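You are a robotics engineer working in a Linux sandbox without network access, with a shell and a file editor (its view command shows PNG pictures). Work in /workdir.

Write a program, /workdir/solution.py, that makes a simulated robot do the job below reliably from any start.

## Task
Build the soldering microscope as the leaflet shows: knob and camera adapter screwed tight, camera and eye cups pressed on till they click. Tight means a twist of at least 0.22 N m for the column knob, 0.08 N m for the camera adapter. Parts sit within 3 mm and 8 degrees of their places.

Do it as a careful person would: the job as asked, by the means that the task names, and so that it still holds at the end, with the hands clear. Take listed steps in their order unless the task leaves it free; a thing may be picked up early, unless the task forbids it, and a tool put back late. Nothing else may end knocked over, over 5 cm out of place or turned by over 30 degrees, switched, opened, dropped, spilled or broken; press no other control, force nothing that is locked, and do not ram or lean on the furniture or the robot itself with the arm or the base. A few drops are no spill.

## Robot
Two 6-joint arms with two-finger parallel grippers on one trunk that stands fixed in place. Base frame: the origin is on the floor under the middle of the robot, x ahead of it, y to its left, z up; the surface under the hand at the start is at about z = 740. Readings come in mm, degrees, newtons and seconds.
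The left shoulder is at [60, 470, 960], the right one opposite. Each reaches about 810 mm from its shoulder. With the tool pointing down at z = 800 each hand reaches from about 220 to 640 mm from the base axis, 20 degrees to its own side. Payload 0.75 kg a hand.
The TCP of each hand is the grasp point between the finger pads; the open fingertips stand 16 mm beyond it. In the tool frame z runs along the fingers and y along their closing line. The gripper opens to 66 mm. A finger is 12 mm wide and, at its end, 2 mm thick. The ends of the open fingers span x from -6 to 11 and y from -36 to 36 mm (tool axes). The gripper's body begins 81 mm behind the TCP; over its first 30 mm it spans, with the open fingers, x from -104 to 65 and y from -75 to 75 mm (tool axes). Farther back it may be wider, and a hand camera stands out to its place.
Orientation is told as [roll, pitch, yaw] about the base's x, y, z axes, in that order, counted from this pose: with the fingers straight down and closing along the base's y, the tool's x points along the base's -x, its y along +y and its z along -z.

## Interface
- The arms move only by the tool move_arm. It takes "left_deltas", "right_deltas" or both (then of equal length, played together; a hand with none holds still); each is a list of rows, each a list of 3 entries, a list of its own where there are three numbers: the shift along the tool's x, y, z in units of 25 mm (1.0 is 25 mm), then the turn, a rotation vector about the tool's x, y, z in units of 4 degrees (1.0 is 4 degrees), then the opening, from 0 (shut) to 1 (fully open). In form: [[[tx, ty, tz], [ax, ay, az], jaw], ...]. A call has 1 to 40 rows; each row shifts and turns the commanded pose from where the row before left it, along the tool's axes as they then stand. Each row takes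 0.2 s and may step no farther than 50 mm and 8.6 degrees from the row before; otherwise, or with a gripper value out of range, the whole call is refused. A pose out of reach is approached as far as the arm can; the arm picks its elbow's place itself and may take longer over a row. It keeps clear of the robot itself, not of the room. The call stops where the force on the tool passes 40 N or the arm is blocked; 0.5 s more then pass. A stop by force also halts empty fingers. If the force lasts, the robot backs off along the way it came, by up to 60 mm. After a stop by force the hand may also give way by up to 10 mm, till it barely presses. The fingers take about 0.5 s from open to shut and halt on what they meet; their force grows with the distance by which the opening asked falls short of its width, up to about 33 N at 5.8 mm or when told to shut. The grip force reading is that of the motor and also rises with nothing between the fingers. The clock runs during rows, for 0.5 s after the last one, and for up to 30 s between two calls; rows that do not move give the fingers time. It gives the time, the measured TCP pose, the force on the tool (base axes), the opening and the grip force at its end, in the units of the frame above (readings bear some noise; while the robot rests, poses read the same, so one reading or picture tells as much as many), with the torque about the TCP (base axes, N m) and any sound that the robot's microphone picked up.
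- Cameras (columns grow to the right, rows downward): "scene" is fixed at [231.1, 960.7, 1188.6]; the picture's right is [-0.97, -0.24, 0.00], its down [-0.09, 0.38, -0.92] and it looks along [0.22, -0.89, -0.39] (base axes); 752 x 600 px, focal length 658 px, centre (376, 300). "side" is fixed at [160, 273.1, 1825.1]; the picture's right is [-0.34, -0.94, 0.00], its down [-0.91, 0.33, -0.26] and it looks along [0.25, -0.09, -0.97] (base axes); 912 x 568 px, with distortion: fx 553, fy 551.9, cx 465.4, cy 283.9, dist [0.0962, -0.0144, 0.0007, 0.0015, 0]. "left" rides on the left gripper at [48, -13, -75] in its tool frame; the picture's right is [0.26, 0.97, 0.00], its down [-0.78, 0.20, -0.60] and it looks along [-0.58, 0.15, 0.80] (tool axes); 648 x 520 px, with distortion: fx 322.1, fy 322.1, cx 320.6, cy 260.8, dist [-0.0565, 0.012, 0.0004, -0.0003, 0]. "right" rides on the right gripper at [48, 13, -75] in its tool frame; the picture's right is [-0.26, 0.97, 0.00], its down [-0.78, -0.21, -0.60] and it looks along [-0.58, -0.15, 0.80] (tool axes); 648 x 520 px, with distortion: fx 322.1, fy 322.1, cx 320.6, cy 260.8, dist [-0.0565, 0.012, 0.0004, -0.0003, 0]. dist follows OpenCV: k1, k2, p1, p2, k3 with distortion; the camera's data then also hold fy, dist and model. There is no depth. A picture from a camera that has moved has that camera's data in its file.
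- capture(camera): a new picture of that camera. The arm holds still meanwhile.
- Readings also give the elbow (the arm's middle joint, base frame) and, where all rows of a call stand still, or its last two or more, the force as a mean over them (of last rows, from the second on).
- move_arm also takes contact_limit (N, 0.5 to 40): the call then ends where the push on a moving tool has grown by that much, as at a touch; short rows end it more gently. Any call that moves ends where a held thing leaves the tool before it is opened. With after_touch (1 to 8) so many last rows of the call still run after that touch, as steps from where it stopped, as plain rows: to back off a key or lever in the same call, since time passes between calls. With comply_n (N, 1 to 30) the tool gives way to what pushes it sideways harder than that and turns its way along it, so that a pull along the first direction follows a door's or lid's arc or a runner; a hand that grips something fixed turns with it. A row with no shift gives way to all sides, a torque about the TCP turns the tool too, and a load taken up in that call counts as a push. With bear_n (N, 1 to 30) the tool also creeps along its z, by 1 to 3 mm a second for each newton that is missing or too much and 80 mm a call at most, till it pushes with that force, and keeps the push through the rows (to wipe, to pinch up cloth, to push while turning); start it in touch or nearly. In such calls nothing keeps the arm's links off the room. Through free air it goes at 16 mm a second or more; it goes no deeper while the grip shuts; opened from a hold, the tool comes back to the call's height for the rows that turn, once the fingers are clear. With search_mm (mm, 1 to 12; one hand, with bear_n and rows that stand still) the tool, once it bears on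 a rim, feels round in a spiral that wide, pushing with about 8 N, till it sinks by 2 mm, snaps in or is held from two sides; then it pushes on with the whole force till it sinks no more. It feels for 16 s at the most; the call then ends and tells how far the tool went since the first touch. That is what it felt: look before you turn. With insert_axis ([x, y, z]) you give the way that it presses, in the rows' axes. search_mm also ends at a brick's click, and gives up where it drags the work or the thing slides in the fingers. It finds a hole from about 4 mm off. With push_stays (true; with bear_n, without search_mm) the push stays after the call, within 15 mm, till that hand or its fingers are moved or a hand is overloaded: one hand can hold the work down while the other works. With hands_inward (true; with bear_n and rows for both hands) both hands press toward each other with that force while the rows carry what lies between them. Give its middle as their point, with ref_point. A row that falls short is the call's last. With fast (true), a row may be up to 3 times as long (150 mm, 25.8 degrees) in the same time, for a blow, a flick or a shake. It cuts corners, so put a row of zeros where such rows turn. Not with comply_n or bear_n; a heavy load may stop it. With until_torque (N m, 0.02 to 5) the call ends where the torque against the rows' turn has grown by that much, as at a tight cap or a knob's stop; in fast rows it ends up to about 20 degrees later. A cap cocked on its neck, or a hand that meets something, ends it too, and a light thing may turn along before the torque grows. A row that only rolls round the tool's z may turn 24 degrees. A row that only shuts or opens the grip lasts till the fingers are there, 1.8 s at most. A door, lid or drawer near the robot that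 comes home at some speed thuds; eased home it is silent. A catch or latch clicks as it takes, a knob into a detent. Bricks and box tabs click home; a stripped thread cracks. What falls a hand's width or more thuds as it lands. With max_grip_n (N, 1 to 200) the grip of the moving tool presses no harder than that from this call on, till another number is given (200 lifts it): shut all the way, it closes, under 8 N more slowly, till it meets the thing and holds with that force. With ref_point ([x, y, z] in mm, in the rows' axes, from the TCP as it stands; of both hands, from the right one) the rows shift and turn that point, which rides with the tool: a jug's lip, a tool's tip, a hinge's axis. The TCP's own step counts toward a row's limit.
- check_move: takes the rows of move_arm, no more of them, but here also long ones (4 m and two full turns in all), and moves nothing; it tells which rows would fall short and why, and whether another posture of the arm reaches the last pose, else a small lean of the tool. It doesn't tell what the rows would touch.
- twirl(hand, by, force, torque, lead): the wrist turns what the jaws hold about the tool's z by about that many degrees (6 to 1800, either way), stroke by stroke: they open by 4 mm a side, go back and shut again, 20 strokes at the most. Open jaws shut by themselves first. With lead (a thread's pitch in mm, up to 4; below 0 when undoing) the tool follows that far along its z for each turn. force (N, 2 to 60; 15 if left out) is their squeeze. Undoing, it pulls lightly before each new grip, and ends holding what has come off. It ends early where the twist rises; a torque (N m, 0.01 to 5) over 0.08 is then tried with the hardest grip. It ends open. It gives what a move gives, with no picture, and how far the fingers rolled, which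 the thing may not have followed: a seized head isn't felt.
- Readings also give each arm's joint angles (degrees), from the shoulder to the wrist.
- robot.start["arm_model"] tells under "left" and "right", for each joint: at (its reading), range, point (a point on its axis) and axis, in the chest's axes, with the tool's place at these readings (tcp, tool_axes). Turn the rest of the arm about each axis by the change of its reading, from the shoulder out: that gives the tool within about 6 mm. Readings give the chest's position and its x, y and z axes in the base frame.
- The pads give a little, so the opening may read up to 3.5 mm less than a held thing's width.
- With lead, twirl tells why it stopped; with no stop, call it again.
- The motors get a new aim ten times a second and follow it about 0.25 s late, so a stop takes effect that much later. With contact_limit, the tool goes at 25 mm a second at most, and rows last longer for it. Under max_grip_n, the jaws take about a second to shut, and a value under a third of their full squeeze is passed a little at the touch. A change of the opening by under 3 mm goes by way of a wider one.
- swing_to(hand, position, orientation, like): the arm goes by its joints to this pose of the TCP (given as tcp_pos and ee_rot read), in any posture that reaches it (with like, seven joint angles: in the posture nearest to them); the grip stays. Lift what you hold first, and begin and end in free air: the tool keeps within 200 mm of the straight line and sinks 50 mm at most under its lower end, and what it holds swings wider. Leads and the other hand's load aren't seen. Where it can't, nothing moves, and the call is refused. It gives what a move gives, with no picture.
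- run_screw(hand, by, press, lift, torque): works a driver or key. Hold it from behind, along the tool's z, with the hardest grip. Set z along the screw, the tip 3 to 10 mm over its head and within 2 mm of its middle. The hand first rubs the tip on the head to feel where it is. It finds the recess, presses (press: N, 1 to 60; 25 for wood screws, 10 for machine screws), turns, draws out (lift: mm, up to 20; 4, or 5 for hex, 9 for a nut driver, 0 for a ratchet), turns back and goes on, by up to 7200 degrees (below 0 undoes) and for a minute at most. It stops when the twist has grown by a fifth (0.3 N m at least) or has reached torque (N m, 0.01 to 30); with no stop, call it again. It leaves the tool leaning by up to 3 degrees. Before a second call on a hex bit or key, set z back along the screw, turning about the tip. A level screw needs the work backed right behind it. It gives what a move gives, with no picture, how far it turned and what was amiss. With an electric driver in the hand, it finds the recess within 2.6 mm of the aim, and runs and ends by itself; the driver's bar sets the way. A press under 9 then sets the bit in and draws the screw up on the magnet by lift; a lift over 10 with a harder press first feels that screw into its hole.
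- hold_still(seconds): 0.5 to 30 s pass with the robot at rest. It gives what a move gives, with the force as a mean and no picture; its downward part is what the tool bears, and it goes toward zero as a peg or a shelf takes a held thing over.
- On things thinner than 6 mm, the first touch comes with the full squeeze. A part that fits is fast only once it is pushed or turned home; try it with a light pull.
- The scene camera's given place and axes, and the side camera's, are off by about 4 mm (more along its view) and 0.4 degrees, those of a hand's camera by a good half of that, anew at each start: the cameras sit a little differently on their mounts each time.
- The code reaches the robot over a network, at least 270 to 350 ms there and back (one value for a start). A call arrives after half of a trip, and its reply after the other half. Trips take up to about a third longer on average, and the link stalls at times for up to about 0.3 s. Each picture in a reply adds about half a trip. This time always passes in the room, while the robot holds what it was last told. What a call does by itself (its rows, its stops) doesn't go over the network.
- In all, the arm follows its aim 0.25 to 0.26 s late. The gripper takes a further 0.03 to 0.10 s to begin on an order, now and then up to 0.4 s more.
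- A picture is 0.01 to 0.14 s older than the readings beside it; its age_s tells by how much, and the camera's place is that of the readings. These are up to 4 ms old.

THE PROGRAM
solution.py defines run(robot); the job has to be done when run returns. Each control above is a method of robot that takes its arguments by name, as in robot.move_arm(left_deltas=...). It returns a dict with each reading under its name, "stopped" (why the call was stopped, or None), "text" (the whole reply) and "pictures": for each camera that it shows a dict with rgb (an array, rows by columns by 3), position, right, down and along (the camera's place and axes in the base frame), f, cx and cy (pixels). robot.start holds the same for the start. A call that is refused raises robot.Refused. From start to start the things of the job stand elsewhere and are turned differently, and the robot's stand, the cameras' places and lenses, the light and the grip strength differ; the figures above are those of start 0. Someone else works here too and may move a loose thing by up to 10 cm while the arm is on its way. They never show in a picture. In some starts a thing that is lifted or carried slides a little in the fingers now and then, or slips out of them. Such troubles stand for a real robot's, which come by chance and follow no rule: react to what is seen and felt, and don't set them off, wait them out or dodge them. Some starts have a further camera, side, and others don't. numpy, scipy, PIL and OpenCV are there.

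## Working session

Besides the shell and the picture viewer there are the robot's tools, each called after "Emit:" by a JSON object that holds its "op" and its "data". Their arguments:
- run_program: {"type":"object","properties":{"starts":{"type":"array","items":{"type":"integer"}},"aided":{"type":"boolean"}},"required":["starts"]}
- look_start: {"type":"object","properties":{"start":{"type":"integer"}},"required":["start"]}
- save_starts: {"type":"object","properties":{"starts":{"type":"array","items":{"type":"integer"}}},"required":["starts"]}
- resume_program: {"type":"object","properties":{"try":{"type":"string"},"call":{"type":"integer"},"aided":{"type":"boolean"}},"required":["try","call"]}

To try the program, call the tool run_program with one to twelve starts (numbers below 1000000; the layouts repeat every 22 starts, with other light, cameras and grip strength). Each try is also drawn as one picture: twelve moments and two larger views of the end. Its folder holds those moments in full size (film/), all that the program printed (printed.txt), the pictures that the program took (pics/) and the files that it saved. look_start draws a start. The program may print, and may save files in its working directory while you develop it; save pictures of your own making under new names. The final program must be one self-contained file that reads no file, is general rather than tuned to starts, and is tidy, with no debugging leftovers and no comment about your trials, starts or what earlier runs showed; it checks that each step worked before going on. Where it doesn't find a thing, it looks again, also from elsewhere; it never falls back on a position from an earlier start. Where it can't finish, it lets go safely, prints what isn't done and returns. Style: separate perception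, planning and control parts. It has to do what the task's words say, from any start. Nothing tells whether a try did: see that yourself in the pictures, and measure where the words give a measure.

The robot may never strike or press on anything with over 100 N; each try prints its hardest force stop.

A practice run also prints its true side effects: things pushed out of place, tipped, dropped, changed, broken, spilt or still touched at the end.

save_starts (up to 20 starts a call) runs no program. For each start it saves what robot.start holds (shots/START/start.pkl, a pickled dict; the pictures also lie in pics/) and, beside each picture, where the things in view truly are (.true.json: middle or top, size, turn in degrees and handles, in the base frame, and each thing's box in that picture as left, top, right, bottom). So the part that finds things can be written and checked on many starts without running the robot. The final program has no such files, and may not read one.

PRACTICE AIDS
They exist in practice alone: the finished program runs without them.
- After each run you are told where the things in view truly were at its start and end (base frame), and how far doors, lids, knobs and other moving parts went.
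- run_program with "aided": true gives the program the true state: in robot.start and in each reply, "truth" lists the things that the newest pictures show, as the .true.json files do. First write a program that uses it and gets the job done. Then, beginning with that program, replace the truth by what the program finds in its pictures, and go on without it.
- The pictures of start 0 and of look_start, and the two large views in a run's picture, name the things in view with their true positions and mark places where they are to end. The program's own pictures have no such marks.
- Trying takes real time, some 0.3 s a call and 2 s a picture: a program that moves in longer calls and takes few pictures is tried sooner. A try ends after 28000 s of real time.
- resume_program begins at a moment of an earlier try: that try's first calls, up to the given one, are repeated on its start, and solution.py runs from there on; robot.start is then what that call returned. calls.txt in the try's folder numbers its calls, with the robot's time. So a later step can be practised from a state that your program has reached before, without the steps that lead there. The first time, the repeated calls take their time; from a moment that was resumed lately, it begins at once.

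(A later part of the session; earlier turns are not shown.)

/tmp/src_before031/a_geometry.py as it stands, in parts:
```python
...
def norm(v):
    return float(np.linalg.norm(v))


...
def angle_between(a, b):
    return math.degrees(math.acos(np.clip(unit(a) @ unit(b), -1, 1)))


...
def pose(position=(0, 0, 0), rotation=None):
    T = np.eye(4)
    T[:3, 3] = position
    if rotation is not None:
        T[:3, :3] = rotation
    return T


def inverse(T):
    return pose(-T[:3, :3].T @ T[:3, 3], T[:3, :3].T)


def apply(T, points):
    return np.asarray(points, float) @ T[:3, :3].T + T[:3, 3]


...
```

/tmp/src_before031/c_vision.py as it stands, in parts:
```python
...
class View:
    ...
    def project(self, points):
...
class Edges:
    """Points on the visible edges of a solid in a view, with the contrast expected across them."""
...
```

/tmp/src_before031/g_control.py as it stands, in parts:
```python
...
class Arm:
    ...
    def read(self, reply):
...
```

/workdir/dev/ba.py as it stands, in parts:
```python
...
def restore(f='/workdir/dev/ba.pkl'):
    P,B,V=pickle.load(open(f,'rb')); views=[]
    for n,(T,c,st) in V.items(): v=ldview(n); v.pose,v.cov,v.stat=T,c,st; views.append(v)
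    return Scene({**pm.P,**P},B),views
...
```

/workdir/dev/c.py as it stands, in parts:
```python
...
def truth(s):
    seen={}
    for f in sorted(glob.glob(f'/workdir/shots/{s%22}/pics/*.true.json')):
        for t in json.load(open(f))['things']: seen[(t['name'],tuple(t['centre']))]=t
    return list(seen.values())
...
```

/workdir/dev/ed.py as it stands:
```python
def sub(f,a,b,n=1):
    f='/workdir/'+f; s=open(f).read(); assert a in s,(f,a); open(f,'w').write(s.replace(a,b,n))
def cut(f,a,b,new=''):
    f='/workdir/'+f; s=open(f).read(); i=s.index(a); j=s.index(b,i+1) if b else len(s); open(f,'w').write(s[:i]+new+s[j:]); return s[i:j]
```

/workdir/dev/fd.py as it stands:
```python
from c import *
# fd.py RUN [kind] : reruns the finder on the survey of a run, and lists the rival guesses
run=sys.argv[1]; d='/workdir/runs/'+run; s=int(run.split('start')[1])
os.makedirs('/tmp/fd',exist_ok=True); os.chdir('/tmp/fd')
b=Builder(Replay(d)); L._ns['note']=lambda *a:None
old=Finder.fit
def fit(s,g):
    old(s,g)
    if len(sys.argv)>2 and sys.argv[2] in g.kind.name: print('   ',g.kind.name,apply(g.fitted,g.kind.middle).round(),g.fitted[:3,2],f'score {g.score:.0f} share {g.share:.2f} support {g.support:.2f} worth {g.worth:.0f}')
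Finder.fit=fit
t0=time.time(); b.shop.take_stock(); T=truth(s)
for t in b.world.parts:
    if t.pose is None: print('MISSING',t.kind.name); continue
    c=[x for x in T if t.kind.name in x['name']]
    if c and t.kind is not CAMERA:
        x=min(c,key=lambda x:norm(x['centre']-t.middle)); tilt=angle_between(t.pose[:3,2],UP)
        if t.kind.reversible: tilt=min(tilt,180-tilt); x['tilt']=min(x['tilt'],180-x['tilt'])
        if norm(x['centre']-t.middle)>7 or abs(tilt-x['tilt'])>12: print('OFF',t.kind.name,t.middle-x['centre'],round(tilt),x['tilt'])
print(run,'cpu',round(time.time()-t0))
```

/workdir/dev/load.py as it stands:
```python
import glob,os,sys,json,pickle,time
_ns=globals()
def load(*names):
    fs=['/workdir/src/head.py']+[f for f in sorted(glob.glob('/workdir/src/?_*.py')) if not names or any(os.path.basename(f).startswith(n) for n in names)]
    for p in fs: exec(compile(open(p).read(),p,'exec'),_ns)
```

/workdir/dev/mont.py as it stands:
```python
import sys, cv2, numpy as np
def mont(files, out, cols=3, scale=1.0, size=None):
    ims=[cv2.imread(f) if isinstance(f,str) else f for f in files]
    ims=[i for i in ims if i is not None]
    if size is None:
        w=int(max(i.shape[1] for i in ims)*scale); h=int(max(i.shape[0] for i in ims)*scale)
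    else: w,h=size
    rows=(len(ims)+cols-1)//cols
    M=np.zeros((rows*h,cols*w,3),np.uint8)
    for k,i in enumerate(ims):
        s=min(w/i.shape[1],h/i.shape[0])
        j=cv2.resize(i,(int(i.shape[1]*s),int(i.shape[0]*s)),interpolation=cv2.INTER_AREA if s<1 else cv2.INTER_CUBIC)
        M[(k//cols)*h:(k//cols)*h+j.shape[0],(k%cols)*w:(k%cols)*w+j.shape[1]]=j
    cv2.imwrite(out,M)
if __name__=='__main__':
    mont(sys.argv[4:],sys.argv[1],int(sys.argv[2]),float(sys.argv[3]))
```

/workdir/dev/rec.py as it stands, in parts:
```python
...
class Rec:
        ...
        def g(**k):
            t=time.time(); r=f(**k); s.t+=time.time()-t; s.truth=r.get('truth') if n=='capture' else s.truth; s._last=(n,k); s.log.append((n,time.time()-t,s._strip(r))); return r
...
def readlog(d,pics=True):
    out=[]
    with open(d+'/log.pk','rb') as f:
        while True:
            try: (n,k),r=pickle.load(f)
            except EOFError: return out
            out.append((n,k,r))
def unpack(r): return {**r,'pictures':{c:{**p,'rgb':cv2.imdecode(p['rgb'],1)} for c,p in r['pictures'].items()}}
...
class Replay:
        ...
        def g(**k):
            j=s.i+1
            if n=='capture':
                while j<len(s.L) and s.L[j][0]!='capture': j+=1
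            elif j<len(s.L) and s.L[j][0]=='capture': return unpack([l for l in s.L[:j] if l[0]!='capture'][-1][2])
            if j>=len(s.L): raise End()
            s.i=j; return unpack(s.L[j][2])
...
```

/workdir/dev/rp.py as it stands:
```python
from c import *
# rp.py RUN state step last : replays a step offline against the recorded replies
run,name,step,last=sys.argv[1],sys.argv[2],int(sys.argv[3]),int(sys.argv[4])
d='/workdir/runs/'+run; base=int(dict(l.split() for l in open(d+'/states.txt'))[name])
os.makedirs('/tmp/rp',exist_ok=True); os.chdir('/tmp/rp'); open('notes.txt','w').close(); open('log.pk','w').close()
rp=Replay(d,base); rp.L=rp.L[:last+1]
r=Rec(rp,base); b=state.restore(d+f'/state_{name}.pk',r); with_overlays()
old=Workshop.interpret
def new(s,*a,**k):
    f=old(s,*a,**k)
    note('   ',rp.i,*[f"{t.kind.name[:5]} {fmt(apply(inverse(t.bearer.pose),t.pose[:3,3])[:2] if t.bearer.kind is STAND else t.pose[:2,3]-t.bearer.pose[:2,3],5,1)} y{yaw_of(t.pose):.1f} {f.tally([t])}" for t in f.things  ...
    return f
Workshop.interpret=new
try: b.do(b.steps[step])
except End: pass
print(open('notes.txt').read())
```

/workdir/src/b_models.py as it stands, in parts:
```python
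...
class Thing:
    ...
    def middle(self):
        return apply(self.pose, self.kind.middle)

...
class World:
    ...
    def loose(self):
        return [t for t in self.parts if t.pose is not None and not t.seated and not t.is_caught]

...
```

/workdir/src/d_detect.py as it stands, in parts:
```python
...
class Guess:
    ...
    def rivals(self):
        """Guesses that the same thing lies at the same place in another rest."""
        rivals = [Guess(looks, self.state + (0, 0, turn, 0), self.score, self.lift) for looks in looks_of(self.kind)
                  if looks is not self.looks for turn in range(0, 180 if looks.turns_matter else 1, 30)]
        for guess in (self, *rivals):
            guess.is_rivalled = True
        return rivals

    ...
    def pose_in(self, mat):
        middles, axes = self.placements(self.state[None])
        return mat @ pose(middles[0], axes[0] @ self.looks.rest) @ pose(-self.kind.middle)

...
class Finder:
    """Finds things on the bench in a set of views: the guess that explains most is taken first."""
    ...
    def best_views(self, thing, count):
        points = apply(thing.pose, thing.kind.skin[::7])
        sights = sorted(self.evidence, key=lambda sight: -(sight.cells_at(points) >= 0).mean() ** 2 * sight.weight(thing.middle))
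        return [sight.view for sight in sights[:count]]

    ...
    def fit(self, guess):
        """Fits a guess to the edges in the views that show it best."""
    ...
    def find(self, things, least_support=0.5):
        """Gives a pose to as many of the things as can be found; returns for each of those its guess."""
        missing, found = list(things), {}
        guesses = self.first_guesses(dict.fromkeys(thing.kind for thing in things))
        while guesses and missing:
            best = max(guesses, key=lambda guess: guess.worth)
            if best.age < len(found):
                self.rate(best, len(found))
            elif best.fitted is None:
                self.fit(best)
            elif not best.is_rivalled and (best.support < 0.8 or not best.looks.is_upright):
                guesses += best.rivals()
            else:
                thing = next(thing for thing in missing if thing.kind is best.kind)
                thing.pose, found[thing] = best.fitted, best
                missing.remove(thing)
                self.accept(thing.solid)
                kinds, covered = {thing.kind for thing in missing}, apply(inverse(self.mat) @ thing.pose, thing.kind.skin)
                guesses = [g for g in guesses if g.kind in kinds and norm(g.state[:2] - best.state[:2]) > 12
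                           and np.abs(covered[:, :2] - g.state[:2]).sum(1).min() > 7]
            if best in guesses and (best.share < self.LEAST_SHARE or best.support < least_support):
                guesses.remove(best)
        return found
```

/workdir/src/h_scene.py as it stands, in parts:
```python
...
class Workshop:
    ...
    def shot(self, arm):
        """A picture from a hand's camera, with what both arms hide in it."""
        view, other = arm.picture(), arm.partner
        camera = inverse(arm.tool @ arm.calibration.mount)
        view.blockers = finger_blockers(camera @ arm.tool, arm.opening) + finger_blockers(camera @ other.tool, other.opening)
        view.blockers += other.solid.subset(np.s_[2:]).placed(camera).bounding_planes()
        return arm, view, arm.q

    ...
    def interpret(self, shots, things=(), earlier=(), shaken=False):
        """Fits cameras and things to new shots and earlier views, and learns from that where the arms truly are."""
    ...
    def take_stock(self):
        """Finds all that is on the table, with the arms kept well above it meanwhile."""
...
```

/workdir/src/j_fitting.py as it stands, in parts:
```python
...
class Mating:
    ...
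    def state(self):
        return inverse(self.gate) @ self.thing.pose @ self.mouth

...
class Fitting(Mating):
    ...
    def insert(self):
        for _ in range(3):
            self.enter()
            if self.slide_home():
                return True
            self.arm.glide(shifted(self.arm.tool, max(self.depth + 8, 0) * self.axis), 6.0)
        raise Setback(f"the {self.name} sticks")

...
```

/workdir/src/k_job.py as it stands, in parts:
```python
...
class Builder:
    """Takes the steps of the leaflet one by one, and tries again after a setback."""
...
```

```bash
cd /workdir/dev; ls -la ../runs/030_*/log.pk | awk '{print $5,$9}'; (for s in 0 1 2 3 8 9; do timeout 200 python fd.py 030_start$s; done > /tmp/fd1.txt 2>&1 &); for s in 11 12 13 16 20 21; do timeout 200 python fd.py 030_start$s; done > /tmp/fd2.txt 2>&1; sleep 15; cat /tmp/fd1.txt /tmp/fd2.txt
```

```text
162942549 ../runs/030_start0/log.pk
162498391 ../runs/030_start1/log.pk
147784289 ../runs/030_start11/log.pk
184995851 ../runs/030_start12/log.pk
168547718 ../runs/030_start13/log.pk
168603019 ../runs/030_start16/log.pk
161723055 ../runs/030_start2/log.pk
154603363 ../runs/030_start20/log.pk
116772691 ../runs/030_start21/log.pk
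154026611 ../runs/030_start3/log.pk
161947892 ../runs/030_start8/log.pk
148797927 ../runs/030_start9/log.pk
030_start0 cpu 40
030_start1 cpu 42
OFF spot lamp [ 1.    7.34 -0.1 ] 1 0
030_start2 cpu 44
030_start3 cpu 58
MISSING eyepiece
030_start8 cpu 41
030_start9 cpu 39
030_start11 cpu 50
030_start12 cpu 39
030_start13 cpu 42
030_start16 cpu 62
OFF stage clip [ 83.28 168.54  -1.4 ] 79 90
030_start20 cpu 43
030_start21 cpu 39
```

```bash
cd /workdir/dev; (timeout 200 python fd.py 030_start20 clip > /tmp/fd1.txt 2>&1 &); timeout 200 python fd.py 030_start1 lamp; sleep 8; cat /tmp/fd1.txt; python - <<'EOF'
from c import *
for s,k in ((20,'clip'),(1,'lamp'),(8,'eyepiece')):
    print(s,[(t['centre'],t['tilt']) for t in truth(s) if k in t['name']])
    b=state.restore(f'/workdir/runs/030_start{s}/state_stock.pk',None); print('  run030',[(t.middle.round(),t.pose[2,2].round(2)) if t.pose is not None else None for t in b.world.parts if k in t.kind.name])
EOF
grep -n -i -E "clip|SETBACK|searched|surveyed" ../runs/030_start20/notes.txt | head -20; grep -n -i -E "eyepiece|SETBACK|searched|surveyed" ../runs/030_start8/notes.txt | grep -v inspect | head -20
```

```text
    spot lamp [450. 201. 782.] [-0.  0.  1.] score 10474 share 0.76 support 0.90 worth 10474
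    spot lamp [ 532. -212.  782.] [-0.   -0.01  1.  ] score 6112 share 0.75 support 0.61 worth 3145
030_start1 cpu 34
    stage clip [320. 204. 748.] [ 0. -0.  1.] score 2822 share 0.96 support 0.72 worth 1980
    stage clip [320. 204. 746.] [ 0.01  0.03 -1.  ] score 2612 share 0.90 support 0.69 worth 1509
    stage clip [320. 204. 747.] [ 0.01  0.03 -1.  ] score 2640 share 0.89 support 0.68 worth 1516
    stage clip [320. 204. 747.] [ 0.01  0.03 -1.  ] score 2614 share 0.88 support 0.68 worth 1481
    stage clip [320. 204. 747.] [ 0.01  0.03 -1.  ] score 2601 share 0.89 support 0.69 worth 1504
    stage clip [707. 303. 746.] [ 0.3  -0.94  0.15] score 1118 share 0.80 support 0.35 worth 91
    stage clip [705. 290. 745.] [-0.3  -0.89  0.33] score 1073 share 0.81 support 0.26 worth 0
    stage clip [684. 315. 742.] [-0.97 -0.23 -0.11] score 1021 share 0.79 support 0.00 worth 0
    stage clip [681. 278. 745.] [ 0.93 -0.35  0.13] score 1013 share 0.77 support 0.35 worth 83
    stage clip [704. 295. 748.] [-0.01 -0.    1.  ] score 834 share 0.31 support 0.32 worth 27
    stage clip [537. 409. 757.] [-0. -0.  1.] score 807 share 0.41 support 0.23 worth 0
    stage clip [669. 297. 752.] [ 0.  1. -0.] score 907 share 0.71 support 0.39 worth 121
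    stage clip [435.  33. 777.] [-0.  0.  1.] score 632 share 0.17 support 0.33 worth 28
    stage clip [540. 412. 757.] [ 0. -0. -1.] score 650 share 0.32 support 0.00 worth 0
    stage clip [682. 298. 745.] [-0.58  0.01 -0.81] score 461 share 0.23 support 0.00 worth 0
    stage clip [311. 363. 748.] [-0. -0. -1.] score 470 share 0.24 support 0.28 worth 0
    stage clip [521. 395. 755.] [ 0.82 -0.57  0.1 ] score 360 share 0.61 support 0.00 worth 0
    stage clip [316. 379. 746.] [0.98 0.1  0.16] score 304 share 0.40 support 0.24 worth 0
    stage clip [323. 378. 746.] [-0.86  0.47  0.21] score 277 share 0.38 support 0.35 worth 22
    stage clip [305. 375. 746.] [-0.62 -0.77  0.14] score 239 share 0.33 support 0.21 worth 0
    stage clip [335. 374. 752.] [ 0.34 -0.91  0.25] score 202 share 0.21 support 0.39 worth 28
    stage clip [307. 332. 749.] [ 0. -0. -1.] score 169 share 0.48 support 0.12 worth 0
    stage clip [514. 396. 755.] [ 0.96 -0.26  0.1 ] score 154 share 0.54 support 0.00 worth 0
    stage clip [737. 555. 746.] [ 0.76 -0.65  0.06] score 56 share 0.23 support 0.35 worth 5
    stage clip [735. 560. 745.] [-0.71  0.7   0.06] score 52 share 0.17 support 0.49 worth 15
    stage clip [736. 552. 748.] [-0.  0.  1.] score 37 share 0.16 support 0.28 worth 0
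    stage clip [305. 327. 746.] [0.98 0.08 0.18] score 40 share 0.26 support 0.30 worth 0
    stage clip [739. 544. 749.] [-0.01  0.   -1.  ] score 37 share 0.35 support 0.37 worth 4
    stage clip [835. 436. 748.] [-0.  0.  1.] score 17 share 0.24 support 0.45 worth 4
    stage clip [848. 568. 749.] [-0.  0.  1.] score 15 share 0.23 support 0.40 worth 2
    stage clip [823. 435. 745.] [-0.12 -0.98  0.14] score 12 share 0.16 support 0.38 worth 2
    stage clip [852. 572. 746.] [ 0.09 -0.99  0.11] score 11 share 0.15 support 0.33 worth 0
    stage clip [832. 434. 747.] [0.24 0.95 0.22] score 9 share 0.16 support 0.47 worth 2
    stage clip [794. 455. 746.] [-0.56 -0.82  0.09] score 8 share 0.18 support 0.45 worth 2
    stage clip [767. 487. 746.] [0.83 0.52 0.2 ] score 7 share 0.16 support 0.52 worth 2
    stage clip [769. 473. 748.] [ 0. -0. -1.] score 6 share 0.19 support 0.33 worth 0
    stage clip [854. 568. 748.] [ 0.01  0.   -1.  ] score 6 share 0.39 support 0.15 worth 0
    stage clip [859. 568. 746.] [-0.21  0.98  0.07] score 6 share 0.25 support 0.12 worth 0
    stage clip [806. 448. 749.] [-0.  0. -1.] score 5 share 0.24 support 0.28 worth 0
    stage clip [804. 448. 747.] [-0. -0.  1.] score 3 share 0.18 support 0.48 worth 1
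    stage clip [773. 482. 748.] [-0.  0. -1.] score 4 share 0.17 support 0.07 worth 0
    stage clip [776. 475. 747.] [0.56 0.8  0.21] score 4 share 0.20 support 0.37 worth 0
    stage clip [782. 494. 748.] [-0.  0. -1.] score 3 share 0.17 support 0.23 worth 0
    stage clip [770. 498. 748.] [0. 0. 1.] score 2 share 0.16 support 0.40 worth 0
    stage clip [778. 494. 748.] [-0. -0. -1.] score 2 share 0.18 support 0.28 worth 0
OFF stage clip [ 83.28 168.54  -1.4 ] 79 90
030_start20 cpu 40
20 [([684.0, 318.0, 747.0], 90), ([318.0, 208.0, 748.0], 0)]
  run030 [(array([320., 204., 748.]), np.float64(1.0)), (array([686., 314., 744.]), np.float64(0.17))]
1 [([451.0, 201.0, 782.0], 0), ([532.0, -209.0, 782.0], 0)]
  run030 [(array([450., 201., 782.]), np.float64(1.0)), (array([ 532., -212.,  782.]), np.float64(1.0))]
8 [([514.0, -80.0, 773.0], 0), ([486.0, -739.0, 755.0], 90)]
  run030 [(array([514., -81., 773.]), np.float64(1.0)), None]
3:61 inspect T(  2 -5 -0)[143/162 bg 476/554] spot lamp [103 118] stage clip [0 0] focus arm [65 76]
15:85 == stage clip left True 15.8 40.0
29:114 DONE 1 stage clip
30:114 == stage clip left False 15.8 25.9
40:135 == stage clip left False 15.8 40.0
44:142 SETBACK the fingers do not get round the stage clip
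45:144 == stage clip left False 15.8 50.0
53:163 == stage clip left True 15.8 30.0
67:192 DONE 2 stage clip
1:58 missing ['eyepiece']
47:145 SETBACK the right arm finds no free way
173:371 SETBACK the focus arm slipped from the fingers
174:381 searched ['eyepiece']
271:566 SETBACK the fingers do not get round the prism head
276:576 SETBACK the fingers do not get round the prism head
345:767 surveyed []
346:767 == eyepiece right True 29.7 81.4
360:796 DONE 15 eyepiece
361:796 == eyepiece right True 29.7 59.9
363:799 SETBACK the right arm finds no free way
364:799 == eyepiece right True 29.7 28.9
366:800 SETBACK the right arm finds no free way
367:800 == eyepiece right True 29.7 31.3
381:830 DONE 16 eyepiece
```

```bash
cd /workdir/dev; diff /tmp/src_run030/d_detect.py ../src/d_detect.py; cat > /tmp/fd3.py <<'EOF'
import sys; sys.path.insert(0,'/workdir/dev')
from c import *
run=sys.argv[1]; d='/workdir/runs/'+run
os.makedirs('/tmp/fd',exist_ok=True); os.chdir('/tmp/fd')
b=Builder(Replay(d)); L._ns['note']=lambda *a:None
old=Finder.find
def find(s,things,*a):
    global F; F=s
    oldrate=Finder.rate
    def rate(s,g,age):
        st=g.state.copy(); sc=g.score; first=not g.refined; oldrate(s,g,age)
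        P=apply(g.pose_in(s.mat),g.kind.middle)
        if g.kind is CLIP and first and norm(P[:2]-(684,318))<60: print('rate',g.looks.rest[2].round(1),st.round(),round(sc),'->',g.state.round(),P.round(),round(g.score),round(g.share,2))
    Finder.rate=rate
    return old(s,things,*a)
Finder.find=find
b.shop.take_stock()
old=state.restore(d+'/state_stock.pk',None); t=[t for t in old.world.parts if t.kind is CLIP][1]
vs=F.best_views(t,4); ims=[]
for v in vs:
    im=v.image[...,::-1].copy(); c=v.project(t.middle[None])[0].astype(int)
    e=Edges(v,t.solid,[],6,300)
    im2=im.copy()
    for u in e.uv: cv2.circle(im2,(int(u[0]),int(u[1])),0,(255,0,255),-1)
    for i in (im,im2):
        i=cv2.copyMakeBorder(i,80,80,80,80,0); ims.append(cv2.resize(i[c[1]:c[1]+160,c[0]:c[0]+160],None,fx=2,fy=2))
cv2.imwrite('/workdir/view/a.png',np.vstack([np.hstack(ims[0::2]),np.hstack(ims[1::2])]))
print(apply(inverse(b.world.mat.pose),t.middle), t.pose[:3,:3])
EOF
timeout 300 python /tmp/fd3.py 030_start20
```

```text
70a71
>     A mirror looks pale or dark, and dim where it lies on something white.
96a98,99
>         grey = colours.mean(-1).astype(np.float32)
>         self.is_dim = (grey < 0.8 * cv2.morphologyEx(grey, cv2.MORPH_CLOSE, np.ones((21, 21)))) & ~is_green(colours / gain)
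105c108,109
<         votes[ODD] = np.maximum(votes[PALE], 0.45 * votes[DARK])
---
>         on_white = self.is_dim[2 * first:2 * last] & known[PALE] & ~known[DARK] & ~known[BLUISH]
>         votes[ODD] = np.where(on_white, 80, np.maximum(votes[PALE], 0.45 * votes[DARK]))
247c251
<     CELL, LEVELS, LEAST_SHARE, LEAST_SUPPORT = 5.0, 17, 0.15, 0.5
---
>     CELL, LEVELS, LEAST_SHARE = 5.0, 17, 0.15
315c319
<         filled = (self.volume(3)[..., DARK:PURPLISH].max((2, 3)) > 0).astype(np.uint8)
---
>         filled = (self.volume(3)[..., [*PAINTS[DARK:PURPLISH], ODD]].max((2, 3)) > 0).astype(np.uint8)
348,349c352,354
<         guess.support = Fit(self.best_views(thing, 4), [thing], self.world).run(rough=False).support(thing)
<         guess.fitted = thing.pose
---
>         found, expected = Fit(self.best_views(thing, 4), [thing], self.world).run(rough=False).tally([thing])
>         has_room = Solid.union(self.world.solids()).distance(apply(thing.pose, thing.kind.skin)).min() > -5
>         guess.fitted, guess.support = thing.pose, has_room * found / max(expected, 120)
351c356
<     def find(self, things):
---
>     def find(self, things, least_support=0.5):
371c376
<             if best in guesses and (best.share < self.LEAST_SHARE or best.support < self.LEAST_SUPPORT):
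---
>             if best in guesses and (best.share < self.LEAST_SHARE or best.support < least_support):
rate [0. 0. 1.] [192. 260. 180.   0.] 1808 -> [193. 258. 172.   1.] [698. 295. 748.] 844 0.31
rate [-0. -0. -1.] [172. 270.  30.   0.] 1992 -> [180. 264. 209.  22.] [685. 301. 745.] 491 0.23
rate [0.1 1.  0.1] [172. 245.  60.   0.] 1795 -> [180. 240.  87.   9.] [685. 277. 746.] 1013 0.77
rate [0. 0. 1.] [167. 245.  60.   0.] 1599 -> [169. 244.  54.   4.] [674. 281. 750.] 337 0.11
rate [ 0.1 -1.   0.1] [162. 260.   0.   0.] 1753 -> [162. 261.  -7.  17.] [667. 298. 752.] 894 0.72
rate [ 0.1 -1.   0.1] [192. 245. 120.   0.] 1749 -> [197. 250. 147.  -2.] [702. 287. 746.] 1073 0.81
rate [ 0.1 -1.   0.1] [197. 270. 210.   0.] 1727 -> [201. 263. 187.  16.] [706. 300. 746.] 1118 0.8
rate [0.1 1.  0.1] [177. 280. 285.   0.] 1689 -> [177. 278. 282.  23.] [681. 315. 746.] 1021 0.79Traceback (most recent call last):
  File "/tmp/fd3.py", line 22, in <module>
    e=Edges(v,t.solid,[],6,300)
  File "/workdir/src/c_vision.py", line 102, in __init__
    scene = Solid.union([solid, Solid.union(others).placed(behind)])
                                ~~~~~~~~~~~^^^^^^^^
  File "/workdir/src/a_geometry.py", line 152, in union
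    return Solid(*(np.concatenate(c) for c in zip(*(s.columns() for s in solids))))
TypeError: Solid.__init__() missing 5 required positional arguments: 'is_box', 'frames', 'sizes', 'sides', and 'tops'
```

```bash
cd /workdir/dev; sed -i 's/Edges(v,t.solid,\[\],6,300)/Edges(v,t.solid,[b.world.stand.solid],6,300)/' /tmp/fd3.py; timeout 300 python /tmp/fd3.py 030_start20 | tail -4; grep -n "^CLIP" -A8 ../src/b_models.py
```

```text
rate [0.1 1.  0.1] [177. 280. 285.   0.] 1689 -> [177. 278. 282.  23.] [681. 315. 746.] 1021 0.79
[181.77 276.97   4.48] [[ 0.12  0.17  0.98]
 [-0.99  0.02  0.12]
 [-0.   -0.99  0.17]]
97:CLIP = Kind("stage clip", tube(7, 0, 10, MIRROR, 3) + tube(7.9, 9.7, 15.3, MIRROR, top=GREY) + tube(6.9, 14, 16.3, MIRROR)
98-            + box((-46.1, -4), (-4.4, 4.4), (5.6, 6.4), MIRROR), period=360)
99-LAMP_HEAD = {"at": (3.2, 0, 50.4), "turn": rot_y(118.4)}
100-LAMP = Kind("spot lamp", tube(12.8, 0, 15.6, BLACK, 4.6) + tube(8.9, 15.6, 43.6, YELLOW)
101-            + drum(9.9, -15.6, 14.8, YELLOW, (2, 1), **LAMP_HEAD) + tube(8.5, 14.8, 14.85, MIRROR, **LAMP_HEAD), period=360)
102-RING_LIGHT = Kind("ring light", tube(42, 0.5, 15.4, BLACK, 23.9) + tube(19.9, 0, 23.6, BLACK, 12.7, at=(COLUMN_X, 0, 0))
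103-                  + box((36, 83), (-13.7, 13.7), (0.5, 11.5), BLACK) + disc(5.1, 11.5, RED, 60.6),
104-                  period=360, mouth=(COLUMN_X, 0, 0))
105-LENS = Kind("guard lens", tube(22.7, 0, 10.1, BLACK) + tube(27.9, 10.1, 18.7, RED) + disc(20.9, 18.8, GLASS)
```

View /workdir/view/a.png

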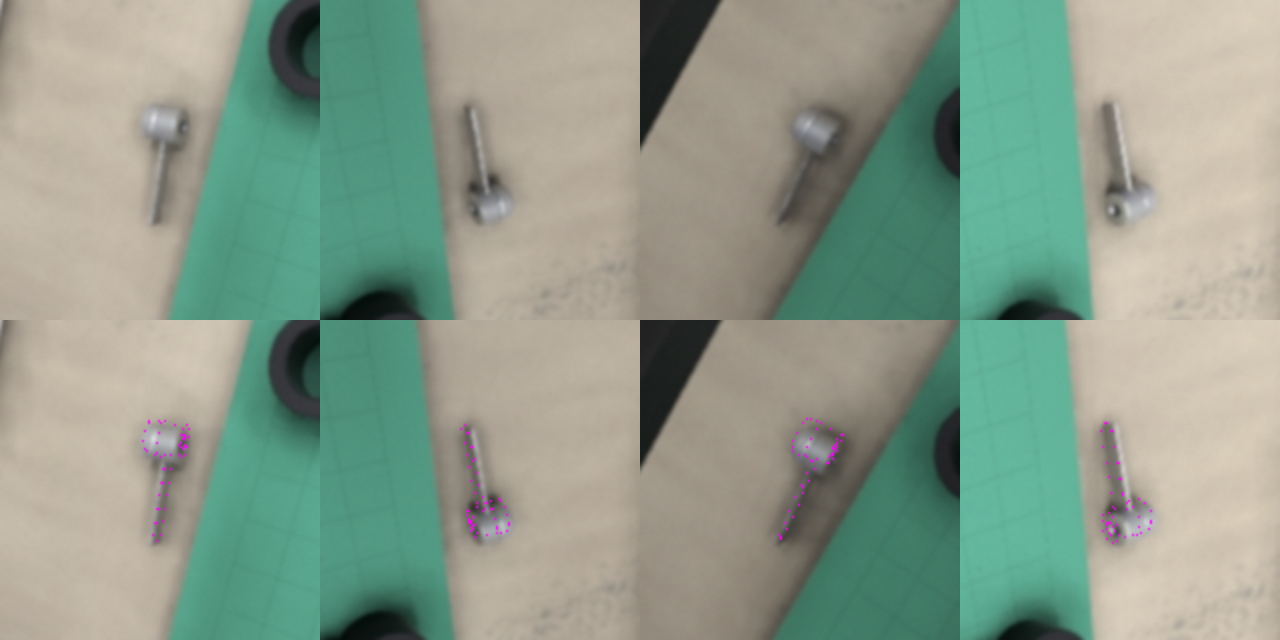

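```bash
cd /workdir; python - <<'EOF'
import sys; sys.path.insert(0,'dev')
from ed import *
f='src/d_detect.py'
sub(f,'''            elif best.fitted is None:
                self.fit(best)
''','''            elif best.fitted is None:
                self.fit(best)
                if not best.is_rivalled and best.share > 0.5 and best.support < 0.65:
                    guesses += best.rivals()
''')
sub(f,'''if best in guesses and (best.share < self.LEAST_SHARE or best.support < least_support):''','''if best in guesses and (best.share < self.LEAST_SHARE or best.score < self.LEAST_SCORE or best.support < least_support):''')
sub(f,'''CELL, LEVELS, LEAST_SHARE = 5.0, 17, 0.15''','''CELL, LEVELS, LEAST_SHARE, LEAST_SCORE = 5.0, 17, 0.15, 100.0''')
s=open('dev/fd.py').read()
s=s.replace("t0=time.time(); b.shop","""oldf=Finder.find
def find(s,*a):
    r=oldf(s,*a); print(' weakest',[(t.kind.name,round(g.score),round(g.support,2)) for t,g in sorted(r.items(),key=lambda x:x[1].worth)[:3]]); return r
Finder.find=find
t0=time.time(); b.shop""")
open('dev/fd.py','w').write(s)
EOF
cd dev; (for s in 0 1 2 3 8 9; do timeout 200 python fd.py 030_start$s; done > /tmp/fd1.txt 2>&1 &); for s in 11 12 13 16 20 21; do timeout 200 python fd.py 030_start$s; done > /tmp/fd2.txt 2>&1; sleep 15; cat /tmp/fd1.txt /tmp/fd2.txt
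```

```text
 weakest [('stage clip', 1033, np.float64(0.74)), ('stage clip', 2986, np.float64(0.77)), ('eye cup', 2984, np.float64(0.93))]
030_start0 cpu 31
 weakest [('stage clip', 1821, np.float64(0.78)), ('camera adapter', 1924, np.float64(0.81)), ('eye cup', 1642, np.float64(0.9))]
030_start1 cpu 34
 weakest [('camera adapter', 1950, np.float64(0.82)), ('eye cup', 2448, np.float64(0.76)), ('eyepiece', 2330, np.float64(0.85))]
OFF spot lamp [ 1.    7.34 -0.1 ] 1 0
030_start2 cpu 32
 weakest [('stage clip', 694, np.float64(0.73)), ('camera adapter', 1147, np.float64(0.74)), ('eyepiece', 1460, np.float64(0.87))]
030_start3 cpu 45
 weakest [('eyepiece', 3979, np.float64(0.5)), ('stage clip', 1749, np.float64(0.81)), ('stage clip', 2223, np.float64(0.81))]
030_start8 cpu 32
 weakest [('stage clip', 1670, np.float64(0.79)), ('eye cup', 1797, np.float64(0.84)), ('camera adapter', 2039, np.float64(0.8))]
030_start9 cpu 30
 weakest [('stage clip', 1880, np.float64(0.81)), ('camera adapter', 3190, np.float64(0.7)), ('stage clip', 2559, np.float64(0.83))]
OFF column knob [-3.61  2.68  0.22] 6 21
030_start11 cpu 45
 weakest [('stage clip', 1407, np.float64(0.8)), ('stage clip', 1929, np.float64(0.84)), ('column washer', 2300, np.float64(0.83))]
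030_start12 cpu 32
 weakest [('eyepiece', 1400, np.float64(0.88)), ('stage clip', 2592, np.float64(0.82)), ('camera', 3864, np.float64(0.73))]
030_start13 cpu 29
 weakest [('stage clip', 2471, np.float64(0.82)), ('eye cup', 2316, np.float64(0.89)), ('camera adapter', 4330, np.float64(0.7))]
030_start16 cpu 91
 weakest [('stage clip', 1199, np.float64(0.63)), ('camera adapter', 1077, np.float64(0.77)), ('eyepiece', 1924, np.float64(0.84))]
030_start20 cpu 36
 weakest [('camera adapter', 1621, np.float64(0.81)), ('stage clip', 2764, np.float64(0.78)), ('column washer', 2466, np.float64(0.86))]
030_start21 cpu 28
```

```bash
cd /workdir/dev; grep -n -E "SETBACK|searched|surveyed|GAVE" ../runs/030_start13/notes.txt; cat ../runs/030_start13/states.txt | head -5; sed -i 's/r=Rec(rp,base); b=state.restore(d+f.\/state_{name}.pk.,r); with_overlays()/&\nfor t in b.world.parts: t.shunned=[]/' rp.py; cat >> /dev/null; timeout 250 python rp.py 030_start13 1done 2 158 | tail -20
```

```text
50:147 SETBACK the stage clip slipped from the fingers
51:157 searched []
54:160 SETBACK the stage clip is not where it was
55:168 searched []
58:170 SETBACK the stage clip is not where it was
59:178 searched []
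68:195 SETBACK the stage clip is not where it was
69:195 GAVE UP the stage clip could not be fitted
70:203 searched ['spot lamp']
71:260 surveyed []
97:312 SETBACK the stage clip is not where it was
98:320 searched []
263:633 SETBACK the fingers do not get round the prism head
266:638 SETBACK the prism head is not where it was
267:646 searched []
351:810 SETBACK the stage clip is not where it was
352:818 searched []
stock 58
0done 107
1done 136
3done 290
4done 348
Trying again: the stage clip slipped from the fingers.
136 == stage clip right True 15.8 50.0
139     139
139 inspect T(  0  0  1)[96/112 bg 581/646] spot lamp [188 208] ring light [220 249] focus arm [152 168]
142     142
142 inspect T( -0  0  1)[155/171 bg 24/24 | 96/111 bg 21/21]
143 in (0.1 0.2 0.7) 
144 shut 15.8 14.7
146     146
146 held T(  1  0  1)[176/207 bg 21/22] (0.1 0.2 -0.2 -0.4 0.4 -0.2)
147 SETBACK the stage clip slipped from the fingers
157     157
157     157
157     157
157     157
157 searched []
157 == stage clip right False 15.8 35.8
```

```bash
cd /workdir/dev; cat > se.py <<'EOF'
from c import *
# se.py RUN : reruns each search after a slip, on the recorded views, and compares with the truth
import re
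os.makedirs('/tmp/se',exist_ok=True); os.chdir('/tmp/se')
for run in sys.argv[1:]:
    d='/workdir/runs/'+run; Lg=readlog(d); notes=[l.split(None,1) for l in open(d+'/notes.txt') if l[0].isdigit()]
    states=[(int(n),s) for s,n in (l.split() for l in open(d+'/states.txt'))]
    for k,(n,txt) in enumerate(notes):
        if not txt.startswith('searched'): continue
        n=int(n); m,why=[(int(a),b) for a,b in notes[:k] if b.startswith('SETBACK')][-1]
        if 'slipped' not in why and 'fallen' not in why: continue
        name=[s for c,s in states if c<=m][-1]; b=state.restore(d+f'/state_{name}.pk',None); w=b.world
        kind=max([x for x in KIT if x.name in why],key=lambda x:len(x.name))
        caps=[i for i in range(m,n+1) if Lg[i][0]=='capture']; shots=[]
        class R:
            def capture(s,camera): return unpack(Lg[s.i][2])
        r=R()
        tr=[t for i in caps for t in Lg[i][2].get('truth',[]) if kind.name in t['name']]
        cands=[t for t in w.loose() if t.kind is kind]
        th=max(cands,key=lambda t:min([norm(t.middle-x['centre']) for x in tr] or [0])); th.pose=None
        views=[]
        for i in caps:
            r.i=i; a=b.arms[Lg[i][1]['camera']]; a.robot=r
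            for x in b.arms.values(): x.hold=None; x.read([l for l in Lg[:i] if l[0]!='capture'][-1][2])
            views.append(b.shop.interpret([b.shop.shot(a)]).views[0])
        t0=time.time(); res=Finder(views,w).find([th],0.62)
        g=res.get(th)
        print(run,m,kind.name,len(views),'NOT FOUND' if g is None else (th.middle.round(),round(angle_between(th.pose[:3,2],UP)),round(g.score),round(g.share,2),round(g.support,2)),'truth',{(tuple(x['centre']),x['tilt']) for x in tr},round(time.time()-t0),'s')
EOF
(timeout 500 python se.py 030_start0 030_start1 030_start2 030_start3 030_start8 030_start9 > /tmp/se1.txt 2>&1 &); timeout 500 python se.py 030_start11 030_start12 030_start13 030_start16 030_start20 030_start21; sleep 5; cat /tmp/se1.txt
```

```text
030_start11 240 spot lamp 4 (array([653., -93., 752.]), 94, 7056, np.float64(0.94), np.float64(0.78)) truth {((453.0, -175.0, 800.0), 0), ((653.0, -95.0, 751.0), 95)} 28 s
030_start11 608 camera adapter 4 (array([ 635., -499.,  755.]), 91, 4071, np.float64(0.77), np.float64(0.76)) truth {((637.0, -501.0, 756.0), 90)} 1 s
030_start12 69 stage plate 4 NOT FOUND truth {((358.0, 335.0, 765.0), 14)} 3 s
030_start12 264 stage clip 4 (array([426.,  34., 775.]), 1, 1385, np.float64(0.45), np.float64(0.8)) truth {((426.0, -44.0, 775.0), 0), ((427.0, 36.0, 775.0), 0)} 1 s
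030_start12 345 spot lamp 5 NOT FOUND truth {((271.0, -87.0, 813.0), 5), ((403.0, -76.0, 800.0), 0), ((285.0, -41.0, 760.0), 95)} 3 s
030_start13 147 stage clip 4 (array([505., -85., 773.]), 88, 675, np.float64(0.59), np.float64(0.78)) truth {((476.0, -143.0, 775.0), 0), ((505.0, -86.0, 774.0), 90)} 19 s
030_start1 246 ring light 4 (array([595., 186., 761.]), 1, 31069, np.float64(0.92), np.float64(0.91)) truth {((596.0, 186.0, 761.0), 0)} 1 s
030_start2 737 eyepiece 4 (array([ 308., -385.,  765.]), 1, 3768, np.float64(0.68), np.float64(0.88)) truth {((469.0, -90.0, 1020.0), 30), ((308.0, -387.0, 764.0), 0)} 1 s
030_start8 371 focus arm 4 (array([475., 196., 770.]), 0, 38824, np.float64(0.83), np.float64(0.9)) truth {((476.0, 198.0, 771.0), 0)} 1 s
030_start9 484 prism head 4 (array([ 559., -217.,  781.]), 0, 32155, np.float64(0.89), np.float64(0.86)) truth {((558.0, -216.0, 781.0), 0)} 2 s
030_start9 502 prism head 4 (array([ 535., -217.,  781.]), 0, 39337, np.float64(0.9), np.float64(0.85)) truth {((534.0, -216.0, 781.0), 0)} 1 s
```

```bash
cd /workdir/dev; grep -n -E "SETBACK|searched|surveyed|GAVE|DONE|==" ../runs/030_start12/notes.txt | head -60; cat > /tmp/t12.py <<'EOF'
import sys; sys.path.insert(0,'/workdir/dev')
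from c import *
Lg=readlog('/workdir/runs/030_start12')
for a,b in ((60,80),(335,360)):
  for i in range(a,b):
    if Lg[i][0]=='capture': print(i,Lg[i][1],[(t['name'][:10],t['centre'],t['tilt']) for t in Lg[i][2].get('truth',[]) if ('plate' in t['name'] and a<100) or ('lamp' in t['name'] and a>100)])
EOF
python /tmp/t12.py
```

```text
2:58 == stage plate left True 56 20.0
8:69 SETBACK the stage plate slipped from the fingers
9:79 searched ['stage plate']
10:136 surveyed ['stage plate']
11:136 SETBACK no stage plate has been found
12:194 surveyed []
13:194 == stage plate left True 56 20.0
15:197 == stage plate left True 56 30.0
27:223 DONE 0 stage plate
28:223 == stage clip left True 15.8 30.0
42:252 DONE 1 stage clip
43:252 == stage clip left True 15.8 20.0
49:264 SETBACK the stage clip slipped from the fingers
50:274 searched []
51:274 == stage clip left True 15.8 40.0
65:302 DONE 2 stage clip
66:302 == spot lamp right True 25.6 40.0
81:333 DONE 3 spot lamp
82:333 == spot lamp right True 25.6 20.0
88:345 SETBACK the spot lamp has slipped from the fingers
89:356 searched []
90:356 == spot lamp right False 17.6 29.4
100:375 == spot lamp left True 25.6 40.0
102:378 SETBACK the spot lamp is not where it was
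103:386 searched []
104:386 == spot lamp left False 17.6 29.4
110:394 SETBACK the fingers have not closed on the spot lamp
111:397 == spot lamp left False 25.6 19.1
120:414 == spot lamp left False 25.6 50.0
128:431 == spot lamp left True 25.6 20.0
144:461 DONE 4 spot lamp
145:461 == ring light left True 27.4 40.0
163:494 DONE 5 ring light
164:494 == guard lens right True 55.6 31.4
178:523 DONE 6 guard lens
179:523 == spacer sleeve right True 35.6 40.0
195:554 DONE 7 spacer sleeve
196:554 == focus arm left True 37.4 47.0
211:584 DONE 8 focus arm
212:584 == column washer right True 37.4 40.0
227:613 DONE 9 column washer
228:613 == column knob right True 39.6 50.0
262:683 DONE 10 column knob
263:683 == zoom body right True 57.8 20.3
278:713 DONE 11 zoom body
279:713 == prism head right True 29.6 42.3
295:743 DONE 12 prism head
296:743 == camera adapter right True 31.3 50.0
333:827 DONE 13 camera adapter
334:827 == camera right True 44 40.1
352:862 DONE 14 camera
353:862 == eyepiece right True 29.7 41.6
367:891 DONE 15 eyepiece
368:891 == eyepiece left True 29.7 31.5
382:920 DONE 16 eyepiece
383:920 == eye cup right True 34 41.8
403:956 DONE 17 eye cup
404:956 == eye cup right True 34 41.5
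422:991 DONE 18 eye cup
61 {'camera': 'left'} [('blue stage', [314.0, 388.0, 753.0], 0)]
64 {'camera': 'left'} [('blue stage', [314.0, 388.0, 753.0], 0)]
68 {'camera': 'left'} [('blue stage', [316.0, 387.0, 804.0], 1)]
73 {'camera': 'left'} [('blue stage', [358.0, 335.0, 765.0], 14)]
75 {'camera': 'left'} [('blue stage', [358.0, 335.0, 765.0], 14)]
77 {'camera': 'left'} [('blue stage', [358.0, 335.0, 765.0], 14)]
79 {'camera': 'left'} [('blue stage', [358.0, 335.0, 765.0], 14)]
337 {'camera': 'right'} [('yellow spo', [269.0, -87.0, 782.0], 0), ('yellow spo', [403.0, -76.0, 800.0], 0)]
341 {'camera': 'right'} [('yellow spo', [269.0, -87.0, 782.0], 0), ('yellow spo', [403.0, -76.0, 800.0], 0)]
345 {'camera': 'right'} [('yellow spo', [271.0, -87.0, 813.0], 5), ('yellow spo', [403.0, -76.0, 800.0], 0)]
350 {'camera': 'right'} [('yellow spo', [285.0, -41.0, 760.0], 95), ('yellow spo', [403.0, -76.0, 800.0], 0)]
352 {'camera': 'right'} [('yellow spo', [285.0, -41.0, 760.0], 95), ('yellow spo', [403.0, -76.0, 800.0], 0)]
354 {'camera': 'right'} [('yellow spo', [285.0, -41.0, 760.0], 95), ('yellow spo', [403.0, -76.0, 800.0], 0)]
356 {'camera': 'right'} [('yellow spo', [285.0, -41.0, 760.0], 95), ('yellow spo', [403.0, -76.0, 800.0], 0)]
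358 {'camera': 'right'} [('yellow spo', [285.0, -41.0, 760.0], 95), ('yellow spo', [403.0, -76.0, 800.0], 0)]
```

```bash
cd /workdir/dev; sed -n '/^class Fit/,/^class Hold/p' ../src/c_vision.py
```

```text
class Fit:
    """Adjusts cameras and uncertain things till the things' edges lie on those of the pictures.

    A carried thing rides with the first view's camera, and a seated thing with what bears it.
    """

    def __init__(self, views, things, world, carried=None):
        self.views, self.things, self.world, self.carried = views, things, world, carried
        self.movers = [m for m in list(views) + list(things) if m.cov is not None]
        count = 6 * len(self.movers)
        self.prior, self.moved = np.eye(count + len(views)) / 0.2 ** 2, np.zeros(count + len(views))
        for mover in self.movers:
            self.prior[self.slot(mover), self.slot(mover)] = np.linalg.inv(mover.cov)
        self.cov = np.linalg.inv(self.prior)
        self.tallies = []

    def slot(self, mover):
        index = 6 * self.movers.index(mover)
        return slice(index, index + 6)

    def cov_of(self, mover):
        return self.cov[self.slot(mover), self.slot(mover)]

    def sightings(self):
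        """For each thing in each view: its edges and their change with the unknowns."""
        found = []
        for thing in self.things:
            solid, others = thing.solid, self.world.solids(without=[thing])
            for view in self.views:
                if view.inside(view.project(apply(thing.pose, thing.kind.skin[::5]))).any():
                    edges = Edges(view, solid, others)
                    if len(edges) > 8:
                        gradient, rows = edges.gradient(view), np.zeros((len(edges), len(self.moved)))
                        if view.cov is not None:
                            rows[:, self.slot(view)] = -twist_rows(gradient, edges.points, view.eye)
                        if thing is self.carried:
                            rows[:, self.slot(self.views[0])] += twist_rows(gradient, edges.points, self.views[0].eye)
                        for mover in thing.stack:
                            if mover in self.movers:
                                rows[:, self.slot(mover)] = twist_rows(gradient, edges.points, mover.middle)
                        found.append((view, thing, edges, rows))
        return found

    def doubt(self, rows):
        """How far (pixels) edges may lie from where they are expected."""
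        return 3.5 * math.sqrt(np.einsum("ni,ij,nj->n", rows, self.cov, rows).mean())

    def solve(self, blocks):
        rows, offsets, weights, scales = (np.concatenate([np.broadcast_to(b[k], b[0].shape[:1 + (k == 0)]) for b in blocks])
                                          for k in range(4))
        step, information = robust_step(rows, offsets, weights, scales, self.prior, -self.prior @ self.moved)
        self.cov = np.linalg.inv(information)
        self.moved[:6 * len(self.movers)] += step[:6 * len(self.movers)]
        for mover in reversed(self.movers):
            before = mover.pose
            mover.nudge(step[self.slot(mover)])
            if self.carried is not None and mover is self.views[0]:
                self.carried.pose = mover.pose @ inverse(before) @ self.carried.pose
        return step

    def shift_roughly(self, groups):
        """Moves each group of sightings of one view as a whole to where it matches best."""
        blocks = []
        for group in groups:
            view, rows = group[0][0], np.concatenate([entry[3] for entry in group])
            reach = min(self.doubt(rows), 60.0)
            if reach > 4:
                rolls = np.arange(-6, 6.1, 2) if reach > 25 and group[0][1].cov is None else (0.0,)
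                chosen = JoinedEdges([entry[2] for entry in group])
                _, shift, roll = chosen.best_shift(view, reach, rolls)
                edges = JoinedEdges([entry[2] for entry in group], len(rows))
                motion = (edges.uv - chosen.uv.mean(0)) @ (rot_z(roll)[:2, :2].T - np.eye(2)) + shift
                blocks.append((rows, (edges.normal * motion).sum(1), 4 / len(rows) / max(1.5, reach / 12) ** 2, 1e3))
        if blocks:
            self.solve(blocks)
        return bool(blocks)

    def run(self, rough=True):
        found = self.sightings()
        if rough:
            groups = [[s for s in found if s[0] is view and s[1].cov is None] for view in self.views]
            if self.shift_roughly([group for group in groups if group]):
                found = self.sightings()
            if self.shift_roughly([[s] for s in found if s[1].cov is not None]):
                found = self.sightings()
        reaches = {(view, thing): min(self.doubt(rows) + 1, 12.0) for view, thing, _, rows in found}
        for round_ in range(7):
            if not found:
                break
            blocks = []
            for view, thing, edges, rows in found:
                reach = max(reaches.get((view, thing), 2.0) * 0.65 ** round_, 2.0)
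                offset, weight, brighter = edges.match(view, reach)
                rows[:, 6 * len(self.movers) + self.views.index(view)] = -brighter
                noise = math.hypot(0.5, 0.12 / view.pixel_size(thing.middle))
                blocks.append((rows, offset, weight * min(1.0, 70 / len(edges)) / noise ** 2, reach))
            step = self.solve(blocks)
            change = max(np.abs(block[0] @ step).mean() for block in blocks)
            if round_ == 6 or (round_ > 0 and change < 0.35 and max(block[3] for block in blocks) < 3):
                self.judge(found, blocks, step)
                break
            found = self.sightings()
        return self

    def judge(self, found, blocks, step):
        for (view, thing, _, _), (rows, offset, weight, _) in zip(found, blocks):
            close = np.abs(offset - rows @ step) < max(1.0, 0.45 / view.pixel_size(thing.middle))
            self.tallies.append((view, thing, (close & (weight > 0)).sum(), len(offset)))

    def tally(self, things, views=None):
        """How many edge points of some things were found in some views, and how many were expected."""
        counts = [entry[2:] for entry in self.tallies if entry[1] in things and entry[0] in (views or self.views)]
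        return np.sum(counts + [(0, 0)], 0)

    def support(self, thing, views=None):
        """The share of a thing's edge points that were found."""
        found, expected = self.tally([thing], views)
        return found / max(expected, 1)

    def misses(self, thing, views=None, share=0.35):
        """Whether a thing should show well in the views, but does not."""
        found, expected = self.tally([thing], views)
        return expected > 25 and found < share * expected


def best_place(thing, places, cov, views, world):
    """Fits a thing from each of some poses and leaves it at the best; returns the support that it has there."""
    kept, trials = [(view, view.pose) for view in views], []
    for place in places:
        thing.move_to(place)
        thing.allow(cov)
        found, expected = Fit(views, [thing], world).run().tally([thing])
        trials.append((found / (expected + 10), thing.pose))
        for view, where in kept:
            view.pose = where
    support, place = max(trials, key=lambda trial: trial[0])
    thing.move_to(place)
    return support


def has_swung(thing, fit):
    """Looks whether a seated part that a fit did not find has turned on its seat, and if so leaves it there."""
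    (found, expected), where = fit.tally([thing]), thing.pose
    if thing.kind not in SWINGING or expected < 100 or found > 0.4 * expected:
        return False
    places = [thing.swung(side * turn) for side in (1, -1) for turn in (5, 12, 21, 32, 45)]
    support = best_place(thing, places, spread(0.3, (0.2, 0.2, 3.0)), fit.views, fit.world)
    note("SWUNG?", thing.kind.name, found / expected, support, yaw_of(inverse(where) @ thing.pose))
    if support < 0.6:
        thing.move_to(where)
    return support >= 0.6


def keep_what_shows(fit, things, before):
    """Leaves things, bearers first, as fitted if they showed well, and else as they were before on what bears them."""
    def shows(thing):
        return fit.support(thing) > (0.68 if thing.seated and thing.kind.is_round else 0.5) or any(map(shows, thing.riders))

    for thing in things:
        if not shows(thing):
            thing.pose = (thing.bearer.pose @ inverse(before[thing.bearer]) if thing.seated else pose()) @ before[thing]
        if thing.seated:
            thing.settle()


class Hold:
```

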